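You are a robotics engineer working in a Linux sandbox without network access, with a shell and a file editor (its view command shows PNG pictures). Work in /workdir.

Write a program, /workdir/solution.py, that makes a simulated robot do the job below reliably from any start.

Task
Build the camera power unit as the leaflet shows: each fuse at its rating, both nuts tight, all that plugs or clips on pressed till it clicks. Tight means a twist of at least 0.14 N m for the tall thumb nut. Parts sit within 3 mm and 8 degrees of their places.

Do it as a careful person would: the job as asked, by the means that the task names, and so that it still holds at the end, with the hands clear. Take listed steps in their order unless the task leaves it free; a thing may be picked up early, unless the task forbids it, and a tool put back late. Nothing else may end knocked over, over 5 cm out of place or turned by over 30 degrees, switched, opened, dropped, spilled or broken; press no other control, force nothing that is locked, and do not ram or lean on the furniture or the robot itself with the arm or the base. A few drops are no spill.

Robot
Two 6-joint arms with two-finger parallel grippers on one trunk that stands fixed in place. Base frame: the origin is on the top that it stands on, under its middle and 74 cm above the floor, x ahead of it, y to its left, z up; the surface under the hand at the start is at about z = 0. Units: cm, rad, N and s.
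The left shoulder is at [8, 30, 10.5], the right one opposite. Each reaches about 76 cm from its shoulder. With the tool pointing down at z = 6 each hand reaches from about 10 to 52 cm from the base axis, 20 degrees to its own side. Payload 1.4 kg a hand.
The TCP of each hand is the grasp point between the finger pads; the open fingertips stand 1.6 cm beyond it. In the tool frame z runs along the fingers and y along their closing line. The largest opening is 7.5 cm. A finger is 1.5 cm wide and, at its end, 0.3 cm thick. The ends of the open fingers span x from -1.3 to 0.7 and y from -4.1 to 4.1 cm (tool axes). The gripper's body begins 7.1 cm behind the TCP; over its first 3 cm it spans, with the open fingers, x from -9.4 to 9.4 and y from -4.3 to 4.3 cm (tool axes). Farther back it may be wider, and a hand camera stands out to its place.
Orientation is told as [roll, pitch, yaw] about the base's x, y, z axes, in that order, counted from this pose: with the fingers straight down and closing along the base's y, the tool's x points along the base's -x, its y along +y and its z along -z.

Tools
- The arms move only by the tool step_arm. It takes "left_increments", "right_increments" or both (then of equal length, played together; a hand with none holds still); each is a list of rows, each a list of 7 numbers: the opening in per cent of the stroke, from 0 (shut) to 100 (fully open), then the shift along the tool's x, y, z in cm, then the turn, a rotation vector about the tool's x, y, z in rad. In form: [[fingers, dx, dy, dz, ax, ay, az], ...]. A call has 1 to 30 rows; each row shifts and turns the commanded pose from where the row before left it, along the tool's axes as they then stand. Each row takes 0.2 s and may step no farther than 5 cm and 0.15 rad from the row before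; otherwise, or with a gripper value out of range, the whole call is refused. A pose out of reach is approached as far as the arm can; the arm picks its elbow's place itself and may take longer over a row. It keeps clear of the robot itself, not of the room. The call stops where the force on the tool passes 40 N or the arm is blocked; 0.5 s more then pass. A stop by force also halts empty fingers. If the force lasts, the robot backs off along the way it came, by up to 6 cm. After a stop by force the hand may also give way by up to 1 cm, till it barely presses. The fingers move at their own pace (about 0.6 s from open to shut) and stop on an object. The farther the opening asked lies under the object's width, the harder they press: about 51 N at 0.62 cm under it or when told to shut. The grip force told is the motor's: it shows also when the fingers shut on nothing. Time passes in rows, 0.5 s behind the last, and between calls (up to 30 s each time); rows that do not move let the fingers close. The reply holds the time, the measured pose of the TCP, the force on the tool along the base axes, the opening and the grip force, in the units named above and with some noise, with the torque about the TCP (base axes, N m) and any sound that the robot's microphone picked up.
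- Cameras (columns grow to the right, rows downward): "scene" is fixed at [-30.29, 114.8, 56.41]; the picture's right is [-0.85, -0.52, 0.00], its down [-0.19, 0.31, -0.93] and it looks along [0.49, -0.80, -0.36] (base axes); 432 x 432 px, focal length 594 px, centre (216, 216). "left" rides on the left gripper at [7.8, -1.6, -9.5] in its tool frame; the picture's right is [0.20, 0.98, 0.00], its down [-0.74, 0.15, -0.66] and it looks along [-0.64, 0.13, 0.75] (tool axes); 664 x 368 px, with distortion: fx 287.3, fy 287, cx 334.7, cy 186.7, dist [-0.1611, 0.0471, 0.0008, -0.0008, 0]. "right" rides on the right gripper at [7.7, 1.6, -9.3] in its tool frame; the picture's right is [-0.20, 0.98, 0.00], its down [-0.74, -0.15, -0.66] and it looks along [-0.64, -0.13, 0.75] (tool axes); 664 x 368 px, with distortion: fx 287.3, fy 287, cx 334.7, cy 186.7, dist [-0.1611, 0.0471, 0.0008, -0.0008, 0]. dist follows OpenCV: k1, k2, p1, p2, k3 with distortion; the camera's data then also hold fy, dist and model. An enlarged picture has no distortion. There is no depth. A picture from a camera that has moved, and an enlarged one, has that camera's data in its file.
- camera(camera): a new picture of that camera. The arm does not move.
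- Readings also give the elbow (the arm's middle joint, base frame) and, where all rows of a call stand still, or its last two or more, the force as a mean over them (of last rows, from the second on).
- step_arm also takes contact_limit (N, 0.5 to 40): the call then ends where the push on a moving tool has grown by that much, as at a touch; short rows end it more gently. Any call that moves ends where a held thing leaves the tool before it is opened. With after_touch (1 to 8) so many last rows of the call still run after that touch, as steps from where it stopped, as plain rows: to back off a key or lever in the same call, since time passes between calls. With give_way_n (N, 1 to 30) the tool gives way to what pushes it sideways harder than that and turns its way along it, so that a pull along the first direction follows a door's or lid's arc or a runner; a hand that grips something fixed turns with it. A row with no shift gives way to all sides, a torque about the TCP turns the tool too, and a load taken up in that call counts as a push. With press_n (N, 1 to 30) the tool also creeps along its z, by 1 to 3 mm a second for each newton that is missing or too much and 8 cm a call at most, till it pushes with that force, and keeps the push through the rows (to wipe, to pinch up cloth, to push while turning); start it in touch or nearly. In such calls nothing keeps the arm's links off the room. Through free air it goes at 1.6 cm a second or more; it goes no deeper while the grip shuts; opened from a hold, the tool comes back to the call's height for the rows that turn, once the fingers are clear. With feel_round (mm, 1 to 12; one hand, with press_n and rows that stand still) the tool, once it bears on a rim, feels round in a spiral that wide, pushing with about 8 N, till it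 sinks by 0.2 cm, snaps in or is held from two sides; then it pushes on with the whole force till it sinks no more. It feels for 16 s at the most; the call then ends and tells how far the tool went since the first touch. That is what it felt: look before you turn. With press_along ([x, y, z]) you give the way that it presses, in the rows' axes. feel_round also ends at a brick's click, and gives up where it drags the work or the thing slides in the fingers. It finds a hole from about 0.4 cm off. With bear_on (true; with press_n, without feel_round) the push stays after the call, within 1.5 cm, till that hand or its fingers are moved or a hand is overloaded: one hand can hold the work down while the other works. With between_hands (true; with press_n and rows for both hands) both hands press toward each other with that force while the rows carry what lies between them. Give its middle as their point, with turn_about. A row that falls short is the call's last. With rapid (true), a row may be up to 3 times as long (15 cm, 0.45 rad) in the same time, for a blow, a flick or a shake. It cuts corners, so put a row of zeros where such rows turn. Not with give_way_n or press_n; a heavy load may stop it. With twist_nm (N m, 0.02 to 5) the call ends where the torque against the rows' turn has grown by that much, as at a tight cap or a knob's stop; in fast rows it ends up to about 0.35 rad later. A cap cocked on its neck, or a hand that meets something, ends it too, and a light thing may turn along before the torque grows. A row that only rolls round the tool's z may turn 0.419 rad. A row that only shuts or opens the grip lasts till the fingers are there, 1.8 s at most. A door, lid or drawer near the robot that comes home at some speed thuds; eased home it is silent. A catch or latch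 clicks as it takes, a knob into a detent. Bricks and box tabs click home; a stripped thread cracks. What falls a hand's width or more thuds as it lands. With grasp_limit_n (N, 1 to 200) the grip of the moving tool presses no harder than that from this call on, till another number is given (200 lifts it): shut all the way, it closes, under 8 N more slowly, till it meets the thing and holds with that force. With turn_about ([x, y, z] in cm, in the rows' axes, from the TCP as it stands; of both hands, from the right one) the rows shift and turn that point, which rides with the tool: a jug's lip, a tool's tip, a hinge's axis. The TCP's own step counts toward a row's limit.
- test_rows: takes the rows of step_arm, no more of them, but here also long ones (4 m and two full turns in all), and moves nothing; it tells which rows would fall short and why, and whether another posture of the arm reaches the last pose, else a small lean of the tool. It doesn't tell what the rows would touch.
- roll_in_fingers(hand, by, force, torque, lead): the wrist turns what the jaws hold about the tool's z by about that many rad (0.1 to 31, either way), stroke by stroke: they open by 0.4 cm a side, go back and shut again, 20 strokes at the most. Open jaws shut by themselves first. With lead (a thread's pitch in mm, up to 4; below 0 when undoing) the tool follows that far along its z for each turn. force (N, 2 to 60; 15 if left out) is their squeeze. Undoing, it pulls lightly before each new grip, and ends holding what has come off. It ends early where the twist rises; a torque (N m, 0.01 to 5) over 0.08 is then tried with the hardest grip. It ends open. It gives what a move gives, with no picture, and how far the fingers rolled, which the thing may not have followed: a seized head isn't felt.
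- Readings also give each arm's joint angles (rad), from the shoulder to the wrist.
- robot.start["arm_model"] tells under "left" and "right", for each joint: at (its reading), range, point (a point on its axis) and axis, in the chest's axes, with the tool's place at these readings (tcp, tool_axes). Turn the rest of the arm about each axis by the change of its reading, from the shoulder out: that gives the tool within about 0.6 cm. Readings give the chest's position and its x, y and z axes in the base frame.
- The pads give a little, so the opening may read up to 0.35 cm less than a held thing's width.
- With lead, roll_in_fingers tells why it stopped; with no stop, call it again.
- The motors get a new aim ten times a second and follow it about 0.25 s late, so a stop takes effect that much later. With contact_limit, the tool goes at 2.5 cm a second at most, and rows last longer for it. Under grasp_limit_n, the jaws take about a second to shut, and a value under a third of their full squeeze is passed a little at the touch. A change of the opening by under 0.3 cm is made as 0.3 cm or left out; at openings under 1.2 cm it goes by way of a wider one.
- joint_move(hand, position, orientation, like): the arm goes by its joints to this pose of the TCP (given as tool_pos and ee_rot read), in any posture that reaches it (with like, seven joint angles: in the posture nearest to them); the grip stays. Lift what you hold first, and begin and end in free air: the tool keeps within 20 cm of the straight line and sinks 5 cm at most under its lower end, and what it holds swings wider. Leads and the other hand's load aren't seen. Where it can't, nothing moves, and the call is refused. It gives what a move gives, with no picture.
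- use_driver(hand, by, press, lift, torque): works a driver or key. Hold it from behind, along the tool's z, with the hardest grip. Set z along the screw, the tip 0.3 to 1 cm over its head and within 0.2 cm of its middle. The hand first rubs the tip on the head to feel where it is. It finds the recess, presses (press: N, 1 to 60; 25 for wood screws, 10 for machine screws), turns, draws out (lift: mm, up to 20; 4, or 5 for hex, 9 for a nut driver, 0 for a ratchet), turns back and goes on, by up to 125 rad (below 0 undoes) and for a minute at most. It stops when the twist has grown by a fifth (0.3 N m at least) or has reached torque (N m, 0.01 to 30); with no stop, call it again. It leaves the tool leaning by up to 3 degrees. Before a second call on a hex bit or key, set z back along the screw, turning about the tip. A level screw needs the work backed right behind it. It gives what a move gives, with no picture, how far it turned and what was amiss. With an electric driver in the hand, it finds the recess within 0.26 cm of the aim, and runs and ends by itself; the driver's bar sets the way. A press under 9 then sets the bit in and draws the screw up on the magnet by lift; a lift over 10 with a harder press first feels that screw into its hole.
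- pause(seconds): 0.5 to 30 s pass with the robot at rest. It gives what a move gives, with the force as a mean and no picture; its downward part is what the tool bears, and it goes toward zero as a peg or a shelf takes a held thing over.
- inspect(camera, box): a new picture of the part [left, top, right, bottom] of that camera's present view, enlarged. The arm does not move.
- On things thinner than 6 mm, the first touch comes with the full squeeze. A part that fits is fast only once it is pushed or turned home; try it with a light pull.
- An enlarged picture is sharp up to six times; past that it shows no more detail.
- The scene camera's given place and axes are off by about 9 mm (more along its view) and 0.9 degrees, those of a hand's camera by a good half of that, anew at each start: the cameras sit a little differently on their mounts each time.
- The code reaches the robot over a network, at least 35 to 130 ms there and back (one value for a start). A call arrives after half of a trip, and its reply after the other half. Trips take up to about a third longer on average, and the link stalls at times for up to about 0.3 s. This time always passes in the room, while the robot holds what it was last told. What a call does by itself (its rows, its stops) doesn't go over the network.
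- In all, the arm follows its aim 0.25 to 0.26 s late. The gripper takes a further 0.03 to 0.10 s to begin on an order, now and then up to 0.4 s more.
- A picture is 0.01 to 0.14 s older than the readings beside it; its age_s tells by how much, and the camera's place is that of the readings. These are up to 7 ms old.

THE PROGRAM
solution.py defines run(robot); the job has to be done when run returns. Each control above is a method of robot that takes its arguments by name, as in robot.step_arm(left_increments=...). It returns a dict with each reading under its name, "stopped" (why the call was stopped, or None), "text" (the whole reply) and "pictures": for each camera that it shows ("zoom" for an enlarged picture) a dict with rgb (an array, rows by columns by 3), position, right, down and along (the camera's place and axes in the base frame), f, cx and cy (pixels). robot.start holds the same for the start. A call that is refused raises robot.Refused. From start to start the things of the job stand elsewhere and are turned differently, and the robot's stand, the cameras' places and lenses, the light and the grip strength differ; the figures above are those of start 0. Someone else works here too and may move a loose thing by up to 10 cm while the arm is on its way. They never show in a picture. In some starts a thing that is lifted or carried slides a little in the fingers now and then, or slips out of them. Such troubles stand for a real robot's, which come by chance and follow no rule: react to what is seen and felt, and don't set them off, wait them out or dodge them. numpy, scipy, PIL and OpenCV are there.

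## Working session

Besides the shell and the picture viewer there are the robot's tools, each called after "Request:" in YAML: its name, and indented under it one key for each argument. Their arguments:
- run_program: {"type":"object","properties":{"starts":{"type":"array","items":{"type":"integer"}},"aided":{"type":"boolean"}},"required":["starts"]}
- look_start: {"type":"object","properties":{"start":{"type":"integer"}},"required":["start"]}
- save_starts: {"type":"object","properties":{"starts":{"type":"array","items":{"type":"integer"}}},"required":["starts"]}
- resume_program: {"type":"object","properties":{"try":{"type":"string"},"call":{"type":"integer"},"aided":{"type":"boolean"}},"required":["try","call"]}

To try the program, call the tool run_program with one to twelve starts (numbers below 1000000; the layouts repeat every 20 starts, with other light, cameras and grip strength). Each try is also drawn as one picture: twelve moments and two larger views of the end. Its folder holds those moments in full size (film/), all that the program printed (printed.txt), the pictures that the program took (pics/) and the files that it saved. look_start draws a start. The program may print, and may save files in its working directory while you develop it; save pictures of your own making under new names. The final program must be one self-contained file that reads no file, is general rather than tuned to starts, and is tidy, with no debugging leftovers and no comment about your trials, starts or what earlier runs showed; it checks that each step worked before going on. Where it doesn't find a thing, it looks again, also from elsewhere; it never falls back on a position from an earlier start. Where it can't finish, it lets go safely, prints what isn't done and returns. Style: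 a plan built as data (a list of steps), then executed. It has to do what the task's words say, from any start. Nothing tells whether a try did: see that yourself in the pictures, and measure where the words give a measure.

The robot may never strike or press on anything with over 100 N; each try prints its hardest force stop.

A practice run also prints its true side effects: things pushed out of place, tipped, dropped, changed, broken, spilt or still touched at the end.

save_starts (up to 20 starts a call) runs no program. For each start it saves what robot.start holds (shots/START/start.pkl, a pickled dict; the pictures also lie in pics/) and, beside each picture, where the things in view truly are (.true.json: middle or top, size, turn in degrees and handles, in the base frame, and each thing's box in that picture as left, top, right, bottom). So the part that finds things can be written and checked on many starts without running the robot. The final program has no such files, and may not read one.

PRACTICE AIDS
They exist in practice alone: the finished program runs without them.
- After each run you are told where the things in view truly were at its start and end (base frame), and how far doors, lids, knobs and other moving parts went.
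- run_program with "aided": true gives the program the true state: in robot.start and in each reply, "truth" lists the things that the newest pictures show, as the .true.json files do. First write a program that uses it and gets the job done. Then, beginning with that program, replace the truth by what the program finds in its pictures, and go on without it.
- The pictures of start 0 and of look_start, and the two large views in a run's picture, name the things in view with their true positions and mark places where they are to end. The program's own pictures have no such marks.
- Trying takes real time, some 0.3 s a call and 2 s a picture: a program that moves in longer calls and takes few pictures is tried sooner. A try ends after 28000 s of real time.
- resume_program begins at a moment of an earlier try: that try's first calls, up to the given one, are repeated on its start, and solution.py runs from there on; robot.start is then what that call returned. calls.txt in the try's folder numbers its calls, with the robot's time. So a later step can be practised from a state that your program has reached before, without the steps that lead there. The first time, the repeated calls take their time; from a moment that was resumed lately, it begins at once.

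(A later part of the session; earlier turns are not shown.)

View /workdir/v/a.png

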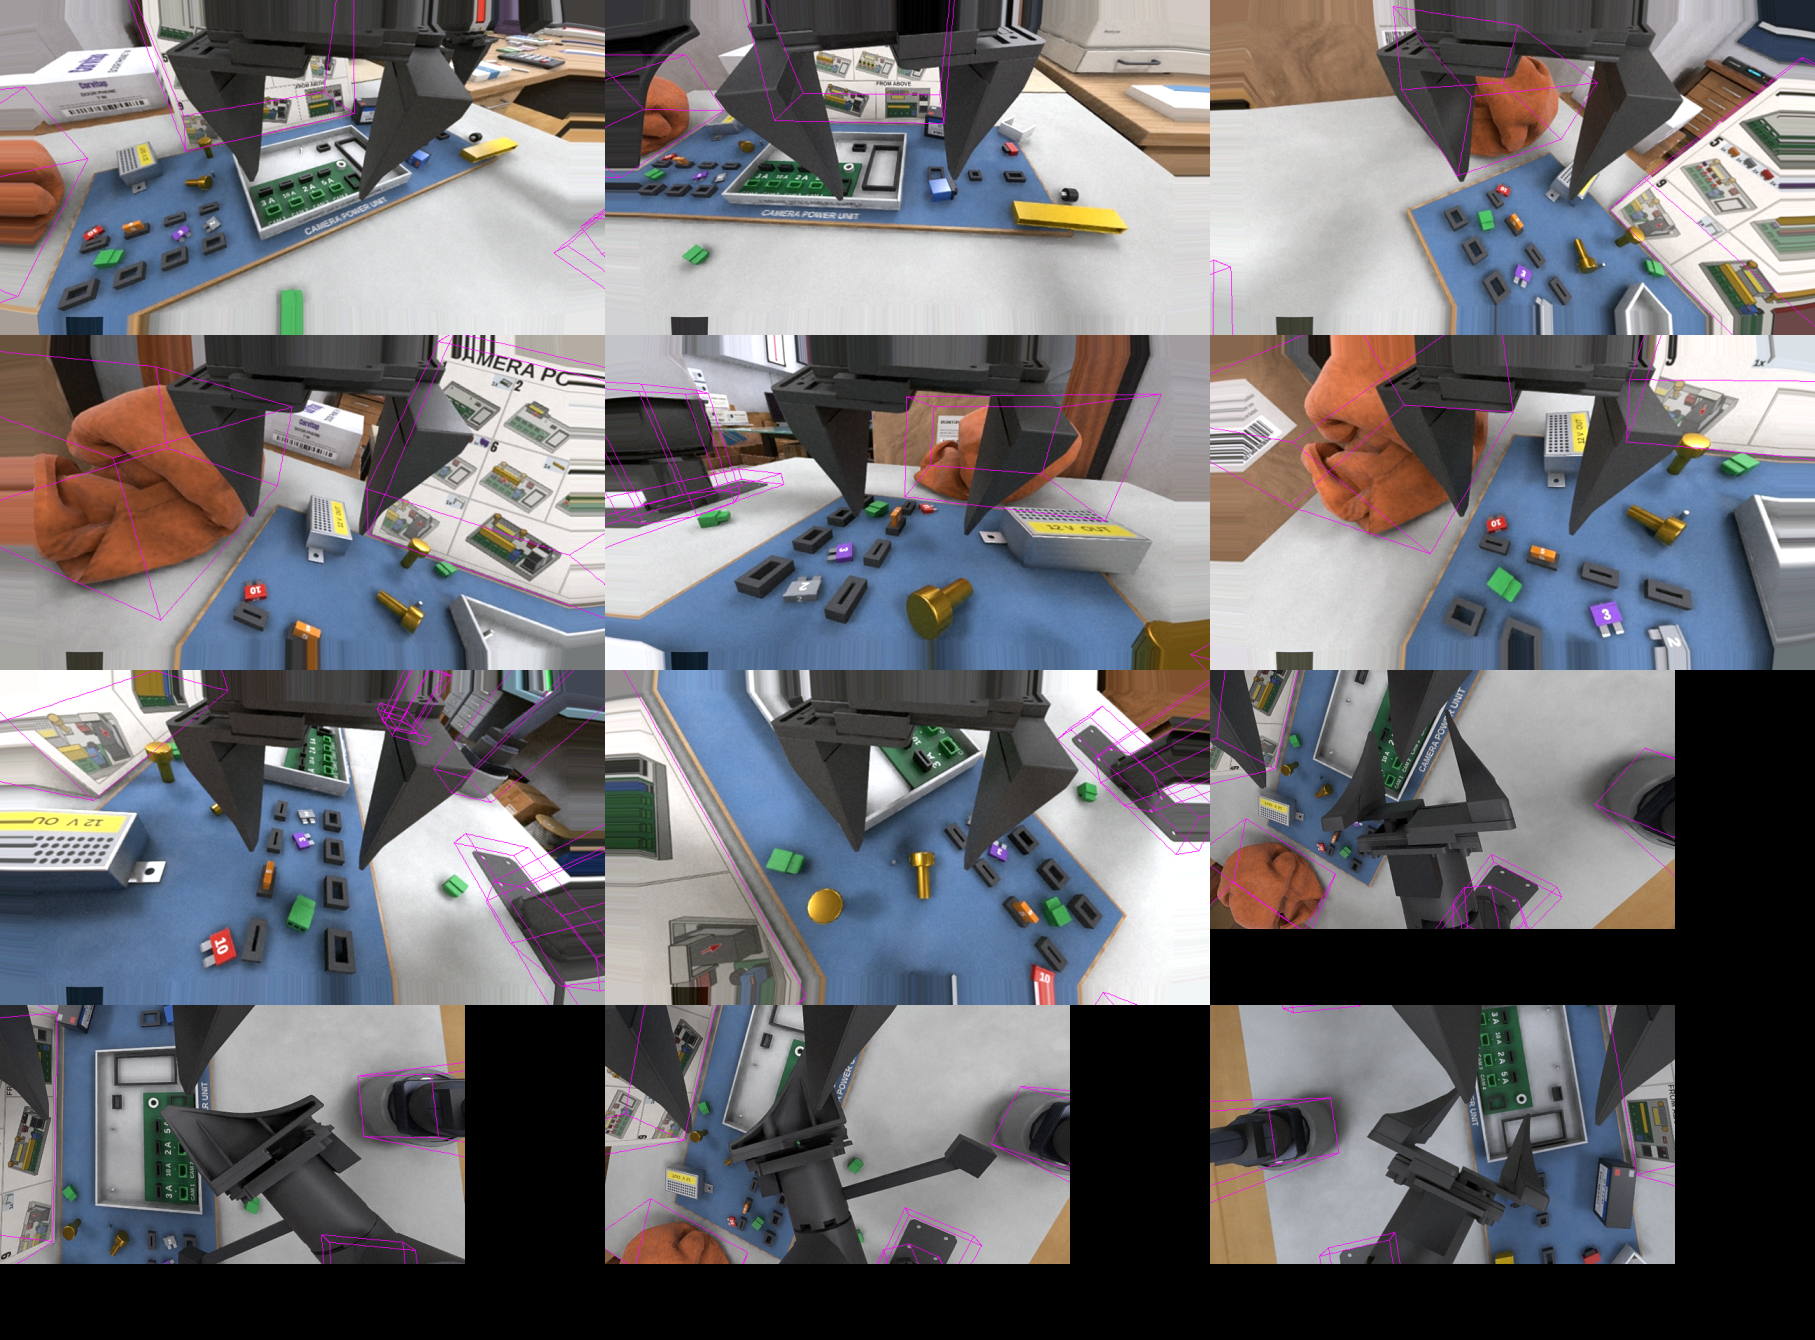

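```bash
cd /workdir && ls && wc -l src/*.py dev/*.py
```

```text
dev
pics
runs
shots
solution.py
src
start0
v
  119 src/a_geom.py
  170 src/b_solid.py
   85 src/c_bench.py
  199 src/d_vision.py
  122 src/e_arm.py
  225 src/f_move.py
   47 src/g_scene.py
   22 dev/armerr.py
   14 dev/armfit.py
    6 dev/build.py
   37 dev/cal_bench.py
   34 dev/cal_chassis.py
   26 dev/cal_chassis2.py
   29 dev/cal_chassis3.py
   26 dev/cal_finger.py
   49 dev/ex.py
   36 dev/kin.py
   14 dev/mont.py
   12 dev/poses.py
    5 dev/sol.py
   88 dev/t_collect.py
  113 dev/tools.py
 1478 total
```

```bash
cd /workdir && cat src/a_geom.py src/b_solid.py src/c_bench.py
```

```text
import functools
import itertools
import math

import cv2
import numpy as np
from scipy.optimize import least_squares, linear_sum_assignment
from scipy.spatial import ConvexHull
from scipy.spatial.transform import Rotation

# ======================================================================== poses
# A pose is a 4 x 4 matrix; lengths are in cm.

EYE = np.eye(4)
X, Y, Z = np.eye(3)
TOOL_DOWN = np.diag([-1.0, 1.0, -1.0])
RANDOM = np.random.default_rng(1)


def pose(turn=None, at=(0, 0, 0)):
    m = np.eye(4)
    if turn is not None:
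        m[:3, :3] = turn
    m[:3, 3] = at
    return m


def shift(*at):
    return pose(None, at if len(at) == 3 else at[0])


def rot(vector):
    return cv2.Rodrigues(np.asarray(vector, float))[0]


def rotvec(turn):
    v = np.array([turn[2, 1] - turn[1, 2], turn[0, 2] - turn[2, 0], turn[1, 0] - turn[0, 1]]) / 2
    sine, cosine = math.sqrt(v @ v), (turn[0, 0] + turn[1, 1] + turn[2, 2] - 1) / 2
    if cosine < -0.9:
        return Rotation.from_matrix(turn[:3, :3]).as_rotvec()
    return v if sine < 1e-9 else v * (math.atan2(sine, cosine) / sine)


def spin(vector):
    return pose(rot(vector))


def inv(m):
    return pose(m[:3, :3].T, -m[:3, :3].T @ m[:3, 3])


def apply(m, points):
    return np.asarray(points, float) @ m[:3, :3].T + m[:3, 3]


def unit(v):
    v = np.asarray(v, float)
    return v / np.maximum(np.linalg.norm(v, axis=-1, keepdims=True), 1e-12)


def norm(v):
    return float(np.linalg.norm(v))


def nudged(m, step):
    """The pose m, shifted and turned along its own axes."""
    return m @ pose(rot(step[3:]), step[:3])


def step_between(a, b):
    d = inv(a) @ b
    return np.r_[d[:3, 3], rotvec(d)]


def tool_turn(roll, pitch, yaw):
    return rot(Z * yaw) @ rot(Y * pitch) @ rot(X * roll) @ TOOL_DOWN


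def turn_onto(a, b):
    """The least turn that brings the direction a onto b."""
    axis = np.cross(a, b)
    if norm(axis) < 1e-9:
        return np.eye(3) if a @ b > 0 else rot(unit(np.cross(a, [0.8, 0.6, 0.01])) * math.pi)
    return rot(unit(axis) * math.atan2(norm(axis), a @ b))


def angle(a, b):
    return math.acos(np.clip(unit(a) @ unit(b), -1, 1))


def adjoint(m):
    """Turns a small step along the axes of the pose m into one along the axes that m is given in."""
    a = np.zeros((6, 6))
    a[:3, :3] = a[3:, 3:] = m[:3, :3]
    a[:3, 3:] = np.cross(m[:3, 3], m[:3, :3].T).T
    return a


def poses(turns, places):
    m = np.zeros((*np.shape(places)[:-1], 4, 4))
    m[..., :3, :3], m[..., :3, 3], m[..., 3, 3] = turns, places, 1
    return m


def carried(many, points):
    """The points as each of many poses places them."""
    return points @ np.swapaxes(many[..., :3, :3], -1, -2) + many[..., None, :3, 3]


def small_steps(m):
    """Shift and turn of poses that are close to the identity."""
    turn = [m[..., 2, 1] - m[..., 1, 2], m[..., 0, 2] - m[..., 2, 0], m[..., 1, 0] - m[..., 0, 1]]
    return np.concatenate([m[..., :3, 3], np.stack(turn, -1) / 2], -1)


def between(a, b, count):
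    """Poses on the straight way from a to b, without a."""
    step = step_between(a, b)
    return np.array([nudged(a, step * (i + 1) / count) for i in range(count)])
# ======================================================================== solids
# Things are modelled as unions of coloured convex pieces.


class Piece:
    """A convex solid: its corners, the planes of its faces and its edges."""

    def __init__(self, corners, colour, solid=True, rounding=0.0):
        self.corners, self.colour = np.asarray(corners, float), np.array(colour, float)
        self.solid, self.rounding = solid, rounding
        hull = ConvexHull(self.corners)
        planes, face = [], []
        for equation in hull.equations:
            same = [i for i, p in enumerate(planes) if np.abs(p - equation).max() < 1e-5]
            face.append(same[0] if same else len(planes))
            if not same:
                planes.append(equation)
        self.planes = np.array(planes)
        self.edges = [(*np.delete(hull.simplices[i], k), face[i], face[j])
                      for i, around in enumerate(hull.neighbors) for k, j in enumerate(around)
                      if i < j and face[i] != face[j]]
        self.low, self.high = self.corners.min(0), self.corners.max(0)


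class Body:
    def __init__(self, pieces):
        self.pieces = pieces
        self.corners = np.vstack([p.corners for p in pieces if p.solid])
        self.low, self.high = self.corners.min(0), self.corners.max(0)
        self.middle, self.radius = (self.low + self.high) / 2, norm(self.high - self.low) / 2
        self.centres = np.array([(p.low + p.high) / 2 for p in pieces])
        self.radii = np.array([norm(p.high - p.low) / 2 for p in pieces])
        self.ends = np.array([(p.corners[a], p.corners[b]) for p in pieces for a, b, _, _ in p.edges])
        self.sides = np.array([(p.planes[f], p.planes[g]) for p in pieces for _, _, f, g in p.edges])
        self.owner = np.array([i for i, p in enumerate(pieces) for _ in p.edges])
        self.bend = (self.sides[:, 0, :3] * self.sides[:, 1, :3]).sum(1)
        self.rounding = np.array([p.rounding for p in pieces])[self.owner] * (self.bend < 0.85)

    def cast(self, origin, rays):
        """For unit rays from one origin: distance, normal and colour of the first hit."""
        reach, normal, colour = np.full(len(rays), np.inf), np.zeros((len(rays), 3)), np.zeros((len(rays), 3))
        to = self.centres - origin
        cone = np.sqrt(np.maximum((to * to).sum(1) - self.radii ** 2, 0))
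        near = (to @ rays.T > cone[:, None]) | (cone == 0)[:, None]
        for i in np.flatnonzero(near.any(1)):
            piece, idx = self.pieces[i], np.flatnonzero(near[i])
            slope = piece.planes[:, :3] @ rays[idx].T
            slope[slope == 0] = 1e-12
            t = -(piece.planes[:, :3] @ origin + piece.planes[:, 3])[:, None] / slope
            entering = np.where(slope < 0, t, -np.inf)
            enter, leave = entering.max(0), np.where(slope > 0, t, np.inf).min(0)
            hit = (enter < leave) & (enter > 0) & (enter < reach[idx])
            idx = idx[hit]
            reach[idx], colour[idx] = enter[hit], piece.colour
            normal[idx] = piece.planes[entering[:, hit].argmax(0), :3]
        return reach, normal, colour

    def clearance(self, points, limit=3.0):
        """Roughly how far each point is from the body; below 0 inside it."""
        gap = np.full(len(points), limit)
        low, high = points.min(0) - limit, points.max(0) + limit
        for piece in self.pieces:
            if piece.solid and (piece.high > low).all() and (piece.low < high).all():
                gap = np.minimum(gap, (piece.planes[:, :3] @ points.T + piece.planes[:, 3:]).max(0))
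        return gap

    def outline(self, pace):
        """Points along all edges, about pace apart."""
        solid = self.ends[[self.pieces[i].solid for i in self.owner]]
        points = np.vstack([np.linspace(a, b, int(norm(b - a) / pace) + 2) for a, b in solid])
        order = np.argsort(-np.linalg.norm(points - self.middle, axis=1))
        return points[order][np.unique(np.rint(points[order] / pace * 1.5), axis=0, return_index=True)[1]]


def cast(scene, origin, rays):
    """Ray casting in a list of (body, pose); also tells which of them each ray hits."""
    reach, which = np.full(len(rays), np.inf), np.full(len(rays), -1)
    normal, colour = np.zeros((len(rays), 3)), np.zeros((len(rays), 3))
    for i, (body, at) in enumerate(scene):
        r, n, c = body.cast(apply(inv(at), origin), rays @ at[:3, :3])
        hit = r < reach
        reach[hit], normal[hit], colour[hit], which[hit] = r[hit], n[hit] @ at[:3, :3].T, c[hit], i
    return reach, normal, colour, which


def rect(dx, dy, x=0.0, y=0.0):
    return np.array([(-1, -1), (1, -1), (1, 1), (-1, 1)]) * (dx / 2, dy / 2) + (x, y)


def ring(radius, x=0.0, y=0.0, n=20):
    a = (np.arange(n) + 0.5) * 2 * math.pi / n
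    return np.c_[np.cos(a), np.sin(a)] * radius * 2 / (1 + math.cos(math.pi / n)) + (x, y)


def loft(colour, *levels, rounding=0.0):
    """The convex solid through outlines, each given with its height."""
    return Piece(np.vstack([np.c_[outline, np.full(len(outline), z)] for outline, z in levels]), colour, True, rounding)


def prism(colour, outline, z0, z1, rounding=0.0):
    return loft(colour, (outline, z0), (outline, z1), rounding=rounding)


def patch(colour, outline, axis, level):
    """A printed mark on a face; the outline is in the two other axes."""
    return Piece(np.vstack([np.insert(outline, axis, level + d, 1) for d in (-0.004, 0.004)]), colour, False)


def walls(colour, outer, inner, z0, z1, lead=0.0):
    """A tube between two outlines with as many corners, its mouth bevelled by lead."""
    pieces, middle = [], inner.mean(0)
    for i in range(len(outer)):
        side = [i - 1, i]
        if len(inner) == 4:
            mouth = inner + lead * np.sign(inner - middle)
        else:
            mouth = inner + lead * unit(inner - middle)
        levels = [(np.vstack([outer[side], inner[side]]), z0), (inner[side], z1 - lead),
                  (np.vstack([outer[side], mouth[side]]), z1)]
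        pieces.append(loft(colour, *levels))
    return pieces


class Relief:
    """Heights over the bench, also widened by several margins, to test points for collisions."""

    CELL, CORNER, SHAPE = 0.1, np.array([-55.0, -70.0]), (1000, 1400)
    MARGINS = np.array([0, 0.1, 0.2, 0.3, 0.5, 0.8, 1.2, 1.8, 4.5])

    def __init__(self, scene, below=None):
        self.heights = np.zeros((len(self.MARGINS), *self.SHAPE), np.float16) if below is None else below.heights.copy()
        for body, at in scene:
            self.add(body, at)

    def cells(self, points):
        return np.clip((points[..., :2] - self.CORNER) / self.CELL + 0.5, 0, np.array(self.SHAPE) - 1).astype(int)

    def add(self, body, at):
        corners = apply(at, body.corners)
        low, high = self.cells(corners.min(0) - self.MARGINS[-1]), self.cells(corners.max(0) + self.MARGINS[-1]) + 1
        top = np.zeros(high - low, np.float32)
        for piece in (p for p in body.pieces if p.solid):
            corners = apply(at, piece.corners)
            a, b = self.cells(corners.min(0)), self.cells(corners.max(0)) + 1
            x, y = (self.CORNER[k] + self.CELL * np.arange(a[k], b[k]) for k in (0, 1))
            upper, lower = np.full(b - a, corners[:, 2].max()), np.full(b - a, -np.inf)
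            for nx, ny, nz, d in piece.planes @ inv(at):
                z = (0.4 * self.CELL * math.hypot(nx, ny) - d - nx * x[:, None] - ny * y) / (nz or 1e-9)
                upper, lower = (np.minimum(upper, z), lower) if nz >= 0 else (upper, np.maximum(lower, z))
            window = top[a[0] - low[0]:b[0] - low[0], a[1] - low[1]:b[1] - low[1]]
            np.maximum(window, np.where(upper >= lower, upper, 0), out=window)
        grown = 0
        for heights, margin in zip(self.heights, self.MARGINS):
            while grown < round(margin / self.CELL):
                top = cv2.dilate(top, cv2.getStructuringElement((cv2.MORPH_CROSS, cv2.MORPH_RECT)[grown % 2], (3, 3)))
                grown += 1
            window = heights[low[0]:high[0], low[1]:high[1]]
            window[:] = np.maximum(window, top)

    def height(self, points, level=0):
        cells = self.cells(points)
        return self.heights[level, cells[..., 0], cells[..., 1]].astype(np.float32)

    def clear(self, points, level):
        """Whether all points along the last axis keep the margin of their level; downward, half of it does."""
        return (points[..., 2] - self.height(points, level) >= self.MARGINS[level] / 2).all(-1)

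    def in_sight(self, eyes, points):
        way = unit(eyes - points)[..., None, :] * np.geomspace(0.6, 14, 14)[:, None]
        return self.clear(points[..., None, :] + way, 0)
# ======================================================================== the bench
# Everything is given in the frame of the chassis: under its middle, on the table, x away from the robot.

BLACK, DARK, STEEL, WHITE = (80, 80, 85), (85, 85, 90), (225, 225, 228), (245, 245, 245)
GREEN, PCB_GREEN, BOARD_BLUE, WOOD = (80, 200, 100), (55, 125, 75), (85, 120, 170), (200, 160, 115)
TABLE_GREY, SHIRT = (215, 215, 215), (200, 105, 60)
BOARD_TOP, FLOOR_TOP, PCB_TOP, WALL_TOP = 0.9, 1.5, 2.1, 3.3
FUSE_X, TERMINAL_X, ROW_Y = -2.0, -5.8, (10.2, 6.8, 3.4, 0.0)
STUDS, STUD_TOP = ((5.8, 10.8), (5.8, 0.6)), 2.7
HOLDER_Y = (18.5, 23.0, 27.5, 32.0)


def socket(colour, x, y, outer, inner, z0, z1, lead=0.09):
    return walls(colour, rect(*outer, x, y), rect(*inner, x, y), z0, z1, lead)


def stud(x, y, radius, z0, z1):
    foot, tip = ring(radius, x, y, 12), ring(radius - 0.08, x, y, 12)
    return loft((200, 200, 205), (foot, z0), (foot, z1 - 0.12), (tip, z1))


def bench_pieces():
    """The chassis with its sockets, on the job board with the holders for the parts."""
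    pieces = [prism(STEEL, outline, BOARD_TOP, WALL_TOP - 0.01, 0.06) for side in (1, -1)
              for outline in (rect(0.395, 25.99, side * 8.3), rect(16.99, 0.395, 0, side * 12.8))]
    pieces += [prism(STEEL, rect(16.2, 25.2), BOARD_TOP, FLOOR_TOP),
               prism(PCB_GREEN, rect(8.39, 17.61, -3.795, 3.3), FLOOR_TOP, PCB_TOP + 0.01)]
    for y in ROW_Y:
        pieces += socket(BLACK, FUSE_X, y, (0.807, 2.147), (0.2, 1.545), PCB_TOP, 3.293)
        pieces += socket(GREEN, TERMINAL_X, y, (1.267, 1.989), (0.86, 1.58), PCB_TOP, 3.0)
    pieces += socket(BLACK, -5.5, -3.8, (2.884, 2.286), (2.28, 1.68), PCB_TOP, 2.897)
    pieces += socket(BLACK, 5.0, -4.0, (1.485, 2.483), (0.88, 1.88), FLOOR_TOP, 2.393)
    pieces += socket(BLACK, 0.0, -9.4, (10.633, 5.232), (9.86, 4.46), FLOOR_TOP, 2.495)
    pieces += walls(WHITE, ring(0.806, -1.4, -3.8, 14), ring(0.434, -1.4, -3.8, 14), PCB_TOP, 2.895, 0.09)
    pieces += [stud(x, y, 0.247, FLOOR_TOP, STUD_TOP) for x, y in STUDS]
    pieces += [prism(WOOD, rect(26.97, 71.98, 2.5), 0, BOARD_TOP, 0.1),
               prism(BOARD_BLUE, rect(26.18, 71.19, 2.5), 0.8, BOARD_TOP + 0.02)]
    holders = [(x, y, size, top) for y in HOLDER_Y
               for x, size, top in ((-0.5, (1.246, 2.593), 1.635), (-6.5, (1.909, 2.626), 1.793))]
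    holders += [(-1, -18.5, (3.338, 2.728), 1.585), (-1, -25, (1.925, 1.925), 1.695), (-1, -31.5, (1.922, 2.921), 1.695)]
    for x, y, size, top in holders:
        pieces += socket(BLACK, x, y, size, np.subtract(size, 1.01), BOARD_TOP, top, 0.001)
    return pieces + [stud(x, 17, 0.215, BOARD_TOP, 2.1) for x in (6.5, 12.5)]


BENCH = Body(bench_pieces())
TABLE = Body([prism(TABLE_GREY, rect(75, 110, -8, 0), -3, 0)])
TRUNK = Body([prism(DARK, rect(9, 9), 0, 60)] + [piece for y in (30, -30) for piece in (
    prism(DARK, rect(10, 22, 6, y), 0, 2), prism(DARK, ring(5.5, 6, y, 8), 0, 14))])
SCENERY = Body([loft(WHITE, (rect(17, 43, 26.5, 0), 0), (rect(6, 43, 30, 0), 27)),
                prism(SHIRT, rect(26, 24, 10, 51), 0, 14)])


# ======================================================================== the hand
# In the tool frame; gap is the distance between the pads.


# height, back, front, inner face, outer face at the back and at the front
FINGER = ((1.6, -0.53, 0.7, 0.04, 0.33, 0.33), (-1.16, -2.5, 0.9, 0.04, 0.3, 0.69), (-4.5, -4.9, 1.0, 0.26, 0.6, 2.0),
          (-5.6, -9.6, 1.0, 0.3, 2.6, 2.5), (-6.9, -9.6, 1.0, 0.3, 2.6, 2.6))
PALM = [prism(DARK, rect(10.2, 8.6, -4.3), -9.2, -6.6), prism(DARK, ring(2.9, -4.4, 0, 8), -19.5, -9.2),
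        prism(DARK, rect(2.2, 4, -8), -11.6, -9.2)]
CAMERA_MOUNT = [loft(DARK, (rect(0.8, 6, 8.4), -12.6), (rect(3.4, 6, 8.4), -10.8), (rect(0.8, 6, 8.4), -9.1)),
                prism(DARK, rect(9, 3, 3), -12.6, -10.6)]


def finger_pieces(gap, sections=FINGER):
    def level(side, z, back, front, inner, outer_back, outer_front):
        return np.c_[[front, back, back, front], side * (gap / 2 + np.array([inner, inner, outer_back, outer_front]))], z

    return [loft(DARK, level(side, *a), level(side, *b)) for side in (1, -1) for a, b in zip(sections, sections[1:])]


@functools.lru_cache(None)
def hand(gap, with_camera=True):
    return Body(finger_pieces(gap) + PALM + (CAMERA_MOUNT if with_camera else []))


PALM_POINTS = Body(PALM + CAMERA_MOUNT).outline(1.5)
FINGER_POINTS = np.vstack([Body(finger_pieces(2.0, FINGER[:2])).outline(0.45), Body(finger_pieces(2.0, FINGER[1:])).outline(1.0)])
HAND_LEVELS = np.r_[np.digitize(-FINGER_POINTS[:, 2], [-0.3, 1.3, 3]) + 1, np.full(len(PALM_POINTS), 5)]


def hand_points(gap):
    return np.vstack([FINGER_POINTS + np.sign(FINGER_POINTS[:, 1:2]) * Y * (gap / 2 - 1), PALM_POINTS])
```

```bash
cd /workdir && cat src/d_vision.py src/e_arm.py
```

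```text
# ======================================================================== fitting models to pictures

SEARCH = 14


class View:
    """A picture without distortion, and the pose of its camera."""

    def __init__(self, picture, at, balance=(1, 1, 1)):
        rgb = picture["rgb"].astype(np.float32)
        self.f, self.centre = picture["f"], np.array([picture["cx"], picture["cy"]]) - 0.5
        self.size = np.array(rgb.shape[1::-1])
        self.valid = np.ones(rgb.shape[:2], np.uint8)
        if "dist" in picture:
            lens = np.array([[self.f, 0, self.centre[0]], [0, picture["fy"], self.centre[1]], [0, 0, 1]])
            self.size, self.centre = self.size + (200, 110), self.centre + (100, 55)
            ideal = np.array([[self.f, 0, self.centre[0]], [0, self.f, self.centre[1]], [0, 0, 1]])
            maps = cv2.initUndistortRectifyMap(lens, np.array(picture["dist"], float), None, ideal,
                                               tuple(map(int, self.size)), cv2.CV_32FC1)
            rgb = cv2.remap(rgb, *maps, cv2.INTER_CUBIC, borderMode=cv2.BORDER_REPLICATE)
            self.valid = cv2.remap(self.valid, *maps, cv2.INTER_NEAREST)
        self.rgb, self.at = np.maximum(rgb, 0) * np.float32(balance), at
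        self.valid = cv2.erode(self.valid, np.ones((7, 7), np.uint8), borderValue=0)

    @property
    def eye(self):
        return self.at[:3, 3]

    def moved(self, by):
        self.at = by @ self.at
        return self

    def project(self, points):
        p = apply(inv(self.at), points)
        return p[..., :2] / np.maximum(p[..., 2:], 1e-3) * self.f + self.centre

    def rays(self, pixels):
        p = (np.asarray(pixels, float) - self.centre) / self.f
        return unit(np.concatenate([p, np.ones_like(p[..., :1])], -1)) @ self.at[:3, :3].T

    def on_level(self, pixels, z):
        rays = self.rays(pixels)
        return self.eye + rays * ((z - self.eye[2]) / np.minimum(rays[..., 2:], -1e-3))

    def holds(self, pixels):
        u, v = np.clip(np.rint(pixels), 0, self.size - 1).astype(int).T
        return self.valid[v, u].T > 0

    def colours(self, pixels, blur=0.0):
        image = cv2.GaussianBlur(self.rgb, (0, 0), blur) if blur else self.rgb
        p = np.float32(pixels)
        if p.ndim == 2:
            return self.colours(p[:, None], blur)[:, 0]
        return cv2.remap(image, p[..., 0], p[..., 1], cv2.INTER_LINEAR, borderMode=cv2.BORDER_REPLICATE)


def shaded(colour, normal):
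    return colour * (0.62 + 0.38 * np.clip(normal[:, 2:], -0.5, 1))


def likeness(seen, expected):
    """How well a colour in the picture agrees with the model's, from 0 to 1."""
    a, b = seen.sum(-1, keepdims=True) + 45, expected.sum(-1, keepdims=True) + 45
    hue = (((seen + 15) / a - (expected + 15) / b) ** 2).sum(-1)
    return np.exp(-hue / (2 * 0.11 ** 2) - np.log(a / b)[..., 0] ** 2 / (2 * 0.6 ** 2))


class Edges:
    """Points on the edges of a body that a view should show, with the colours on their two sides."""

    def __init__(self, view, body, at, scene, count):
        eye = apply(inv(at), view.eye)
        facing = body.sides[..., :3] @ eye + body.sides[..., 3] > 0
        outline = facing[:, 0] != facing[:, 1]
        edge = np.flatnonzero(outline | (facing[:, 0] & (body.bend < 0.85)))
        a, b = body.ends[edge, 0], body.ends[edge, 1]
        length = np.linalg.norm(b - a, axis=1)
        pixel = norm(np.clip(eye, body.low, body.high) - eye) / view.f
        for _ in range(2):
            run = np.cumsum(length)
            marks = np.arange(1.5 * pixel, run[-1], max(3 * pixel, run[-1] / (30 * count)))
            k = np.searchsorted(run, marks)
            share = 1 - (run[k] - marks) / length[k]
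            points = a[k] + (b - a)[k] * share[:, None]
            pixels = view.project(apply(at, points))
            keep = np.flatnonzero(view.holds(pixels))
            if len(keep) == 0:
                break
            length = length * np.isin(np.arange(len(length)), k[keep]) + 1e-9
        keep = keep[::max(1, round(len(keep) / (3 * count)))]
        k, share, points, pixels = k[keep], share[keep], points[keep], pixels[keep]
        along = view.project(apply(at, points + 0.01 * unit(b - a)[k])) - pixels
        across = unit(along) @ [[0, 1], [-1, 0]]
        rays = view.rays(np.vstack([pixels, pixels - 2 * across, pixels + 2 * across]))
        reach, normal, colour, which = (x.reshape(3, len(k), *x.shape[1:])
                                        for x in cast([(body, at), *scene], view.eye, rays))
        distance = np.linalg.norm(points - eye, axis=1)
        reach = np.minimum(reach, 1e3)
        sides = np.stack([shaded(colour[1], normal[1]), shaded(colour[2], normal[2])], 1)
        differ = (np.abs(colour[1] - colour[2]).sum(1) > 20) | ((normal[1] * normal[2]).sum(1) < 0.85)
        covered = ((which[1:] > 0) & (reach[1:] < distance - 0.3)).any(0)
        keep = (reach[0] > distance - 0.03) & differ & ~covered & (which[1:] == 0).any(0)
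        self.view, self.edge, self.share = view, edge[k][keep], share[keep]
        corner = body.sides[self.edge, :, :3].sum(1)
        bulge = unit(np.cross((b - a)[k], points - eye)[keep])
        bulge = np.where(outline[self.edge, None], bulge * np.sign((bulge * corner).sum(1, keepdims=True)), unit(corner))
        self.points = points[keep] + body.rounding[self.edge, None] * (bulge - corner / (1 + body.bend[self.edge, None]))
        self.pixels, self.across = view.project(apply(at, self.points)), across[keep]
        self.sides, self.known = sides[keep], (which[1:] >= 0).T[keep]
        local = inv(view.at) @ at
        p = apply(local, self.points)
        self.gradient = np.c_[self.across, -(self.across * p[:, :2]).sum(1) / p[:, 2]] * view.f / p[:, 2:] @ local[:3, :3]
        self.jacobian = np.c_[self.gradient, np.cross(self.points, self.gradient)]

    def search(self, pace):
        """Rate the places across each edge point, pace pixels apart; gives the ratings and the exact places."""
        steps = np.arange(-SEARCH - 2, SEARCH + 3) * pace
        line = self.pixels[:, None] + steps[:, None] * self.across[:, None]
        along = (self.across @ [[0, 1], [-1, 0]])[:, None] * pace
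        seen = self.view.colours(np.vstack([line - along, line, line + along]), 0.5 * pace)
        seen = seen.reshape(3, len(line), len(steps), 3).mean(0)
        slope = np.linalg.norm(seen[:, 2:] - seen[:, :-2], axis=2)
        before, after = seen[:, :-4], seen[:, 4:]
        low, mid, high = slope[:, :-2], slope[:, 1:-1], slope[:, 2:]
        contrast = mid / (30 + np.linalg.norm(before + after, axis=2) / 2)
        rating = (mid >= low) * (mid > high) * contrast ** 2 / (contrast ** 2 + 0.07 ** 2)
        for side, colour in enumerate((before, after)):
            rating *= np.where(self.known[:, side, None], 0.05 + 0.95 * likeness(colour, self.sides[:, side, None]), 0.8)
        change = self.sides[:, 1] - self.sides[:, 0]
        sure = self.known.all(1) & (np.linalg.norm(change, axis=1) > 0.2 * np.linalg.norm(self.sides, axis=2).max(1))
        agree = (unit(after - before) * unit(change)[:, None]).sum(2)
        rating *= np.where(sure[:, None], np.clip(0.55 + 0.6 * agree, 0.05, 1), 0.8)
        rating *= self.view.holds(line[:, 2:-2])
        exact = np.clip((high - low) / np.maximum(2 * (2 * mid - low - high), 1e-6), -0.5, 0.5)
        return rating, (steps[2:-2] + exact * pace)


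class Fit:
    """A pose found in pictures: how well it is supported (0 to 1), by how many points, and its covariance."""

    def __init__(self, at, support=0.0, count=0, spread=None):
        self.at, self.support, self.count, self.spread = at, support, count, spread


def best_step(jacobian, rating, pace, spread, offset):
    """Search the steps that the spread allows for the one that lays most edge points on edges."""
    thin = slice(None, None, max(1, len(rating) // 200))
    jacobian, rating = jacobian[thin] / pace[thin, None], rating[thin].astype(np.float32)
    mean, cov, information = -offset, spread, np.linalg.inv(spread)
    rows = np.arange(len(rating))[:, None]
    for width in (1.6, 1.3, 1.0, 0.8):
        kernel = np.exp(-np.arange(-4, 5) ** 2 / (2 * width ** 2))
        padded = np.pad(rating, ((0, 0), (5, 5)))
        soft = np.max([np.roll(padded, k - 4, 1) * w for k, w in enumerate(kernel)], 0)
        steps = mean + RANDOM.standard_normal((900, 6)) @ np.linalg.cholesky(cov).T
        steps[0] = mean
        place = np.clip(np.rint(jacobian @ steps.T) + SEARCH + 5, 0, soft.shape[1] - 1).astype(int)
        merit = soft[rows, place].mean(0) - 0.003 * (((steps + offset) @ information) * (steps + offset)).sum(1)
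        best = steps[np.argsort(-merit)[:40]]
        mean, cov = best[:4].mean(0), np.cov(best.T) * 0.7 + cov * 0.02
    return mean


def fit(views, body, at, spread, scene=(), count=300):
    """Refine the pose of a body until its edges lie on those in the views; spread is the covariance of at."""
    first, information, cov, result = at, np.linalg.inv(spread), spread, Fit(at)
    for attempt in range(5):
        groups = [g for g in (Edges(v, body, at, scene, count) for v in views) if len(g.points) > 5]
        if not groups:
            return Fit(first)
        paces = [np.clip(2.5 * np.sqrt(((g.jacobian @ cov) * g.jacobian).sum(1).mean()) / SEARCH, 1, 8) for g in groups]
        rating, place = (np.vstack(x) for x in zip(*(g.search(p) for g, p in zip(groups, paces))))
        jacobian = np.vstack([g.jacobian for g in groups])
        pace = np.concatenate([np.full(len(g.points), p) for g, p in zip(groups, paces)])
        offset = step_between(first, at)
        step = best_step(jacobian, rating, pace, spread, offset) if attempt == 0 else np.zeros(6)
        for width in (2.0, 1.5, 1.2, 0.9, 0.7, 0.6):
            miss = place - (jacobian @ step)[:, None]
            near = rating * np.exp(-miss ** 2 / (2 * (width * pace[:, None]) ** 2))
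            total = near.sum(1)
            weight = total / (total + 0.15) / pace ** 2 * min(1, 100 / len(pace))
            normal = (jacobian.T * weight) @ jacobian + information
            pull = jacobian.T @ (weight * (near * miss).sum(1) / (total + 1e-9))
            step = step + np.linalg.solve(normal, pull - information @ (offset + step))
        at, cov = nudged(at, step), np.linalg.inv(normal) * 9
        support = (rating * np.exp(-miss ** 2 / (2 * pace[:, None] ** 2))).max(1).mean()
        result = Fit(at, support, len(pace), cov / 9)
        if pace.max() == 1 and np.abs(jacobian @ step).mean() < 0.7:
            break
    return result


def spread_of(at, along, about, centre=(0, 0, 0), axes=np.eye(3)):
    """Covariance of a pose that is unsure by so much along the given axes and about a point of the body."""
    turn = at[:3, :3].T @ axes
    m = np.zeros((6, 6))
    m[:3, :3], m[3:, 3:] = turn * along, turn * about
    m[:3, 3:] = np.cross(centre, m[3:, 3:].T).T
    return m @ m.T
# ======================================================================== the arms

SHOULDER, UPPER_ARM, FOREARM, FOREARM_BEND, WRIST, HAND, HAND_OFFSET = 2.0, 26.4, 25.224, 0.2402, 7.4, 16.62, 4.4
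STROKE = 7.5


class Trouble(Exception):
    """A step did not go as it should."""


def forward(q):
    """Tool poses for joint angles, from the middle of the shoulder; also a point and the axis of each joint."""
    swing, lift, bend, nod, wag, roll = np.moveaxis(q, -1, 0)[..., None]
    out, side = np.cos(swing) * X + np.sin(swing) * Y, np.cos(swing) * Y - np.sin(swing) * X

    def link(pitch):
        return out * np.sin(pitch) + Z * np.cos(pitch)

    elbow = SHOULDER * out + UPPER_ARM * link(lift)
    wrist = elbow + FOREARM * link(lift + bend - FOREARM_BEND)
    ahead, back = link(lift + bend + nod), link(lift + bend + nod + math.pi / 2)
    hub = wrist + WRIST * ahead
    z, across = ahead * np.cos(wag) + side * np.sin(wag), side * np.cos(wag) - ahead * np.sin(wag)
    x, y = back * np.cos(roll) + across * np.sin(roll), across * np.cos(roll) - back * np.sin(roll)
    tools = poses(np.stack([x, y, z], -1), hub + HAND * z + HAND_OFFSET * x)
    points = np.stack([0 * out, SHOULDER * out, elbow, wrist, hub, hub], -2)
    return tools, points, np.stack([0 * out + Z, side, side, side, -back, z], -2)


def backward(tools):
    """Joint angles for tool poses; an arm too short for one gets a bend below its range."""
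    x, z = tools[..., :3, 0], tools[..., :3, 2]
    hub = tools[..., :3, 3] - HAND * z - HAND_OFFSET * x
    swing = np.arctan2(hub[..., 1:2], hub[..., :1])
    out, side = np.cos(swing) * X + np.sin(swing) * Y, np.cos(swing) * Y - np.sin(swing) * X

    def dot(a, b):
        return (a * b).sum(-1, keepdims=True)

    wag, pitch = np.arcsin(np.clip(dot(z, side), -1, 1)), np.arctan2(dot(z, out), z[..., 2:]) % (2 * math.pi)
    ahead, back = out * np.sin(pitch) + Z * np.cos(pitch), out * np.cos(pitch) - Z * np.sin(pitch)
    u, v = dot(hub - WRIST * ahead, out) - SHOULDER, (hub - WRIST * ahead)[..., 2:]
    cosine = (u * u + v * v - UPPER_ARM ** 2 - FOREARM ** 2) / (2 * UPPER_ARM * FOREARM)
    knee = np.arccos(np.clip(cosine, -1, 1))
    lift = np.arctan2(u, v) - np.arctan2(FOREARM * np.sin(knee), UPPER_ARM + FOREARM * np.cos(knee))
    bend = np.where(np.abs(cosine) < 0.97, knee + FOREARM_BEND, -1)
    roll = np.arctan2(dot(x, side * np.cos(wag) - ahead * np.sin(wag)), dot(x, back))
    return np.concatenate([swing, lift, bend, pitch - lift - bend, wag, roll], -1)


def camera_pose(picture):
    u, _, v = np.linalg.svd(np.c_[picture["right"], picture["down"], picture["along"]])
    return pose(u @ v, picture["position"])


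class Linkage:
    """Where an arm's tool and camera truly are for its readings, learnt from sightings of the bench and fingers."""

    # foot (6), zeros of the joints (6), their sag (6), camera mount (6)
    DOUBT = np.r_[5, 5, 0.4, 0.012, 0.012, 0.1, 0.001, [0.05] * 5, 0.001, [0.02] * 5, [0.6] * 3, [0.015] * 3]
    PLAY = np.diag(np.r_[[0.055] * 3, [0.002] * 3] ** 2)

    def __init__(self, foot, mount):
        self.foot, self.given_mount = foot, mount
        self.errors, self.spread = np.zeros(24), np.diag(self.DOUBT ** 2)
        self.bench_sightings, self.finger_sightings = [], []

    def mount(self, errors=None):
        return nudged(self.given_mount, (self.errors if errors is None else errors)[18:])

    @staticmethod
    def misreading(q, errors):
        tools, points, axes = forward(q)
        lever = np.cross(axes, tools[..., None, :3, 3] - points)[..., 2] / -30
        return errors[6:12] + errors[12:18] * lever

    def shape(self, q, errors=None):
        """The true tool poses and the places of the joints."""
        errors = self.errors if errors is None else errors
        tools, points, _ = forward(q + self.misreading(q, errors))
        foot = nudged(self.foot, errors[:6])
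        return foot @ tools, apply(foot, points)

    def tools(self, q):
        return self.shape(q)[0]

    def joints(self, tools):
        true = backward(inv(nudged(self.foot, self.errors[:6])) @ tools)
        return true - self.misreading(true - self.errors[6:12], self.errors)

    def camera_spread(self, q):
        """How unsure the camera's pose is, as a step along the bench's axes."""
        undo = inv(self.tools(q) @ self.mount())
        slope = np.array([small_steps(self.shape(q, e)[0] @ self.mount(e) @ undo)
                          for e in self.errors + 1e-4 * np.eye(24)]).T / 1e-4
        to_bench = adjoint(inv(undo))
        return slope @ self.spread @ slope.T + to_bench @ self.PLAY @ to_bench.T

    def saw_bench(self, q, camera, spread):
        weight = np.linalg.cholesky(np.linalg.inv(spread + adjoint(camera) @ self.PLAY @ adjoint(camera).T)).T
        self.bench_sightings.append((q, inv(camera), weight))
        self.update()

    def saw_fingers(self, mount, spread):
        self.finger_sightings.append((inv(mount), np.linalg.cholesky(np.linalg.inv(spread + self.PLAY / 4)).T))
        self.update()

    def misfits(self, errors):
        rows = [weight @ small_steps(self.mount(errors) @ undo) for undo, weight in self.finger_sightings]
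        if self.bench_sightings:
            q, undo, weight = map(np.array, zip(*self.bench_sightings))
            rows += list((weight @ small_steps(self.shape(q, errors)[0] @ self.mount(errors) @ undo)[..., None])[..., 0])
        return np.array(rows)

    def update(self):
        for attempt in range(4):
            misfit = self.misfits(self.errors)
            slope = np.array([self.misfits(e) - misfit for e in self.errors + 1e-5 * np.eye(24)]) / 1e-5
            trust = 1 / np.sqrt(1 + (misfit ** 2).sum(1, keepdims=True) / 30) if attempt > 1 else 1
            slope, misfit = (slope * trust).reshape(24, -1), (misfit * trust).ravel()
            self.spread = np.linalg.inv(slope @ slope.T + np.diag(self.DOUBT ** -2.0))
            self.errors = self.errors - self.spread @ (slope @ misfit + self.errors / self.DOUBT ** 2)
```

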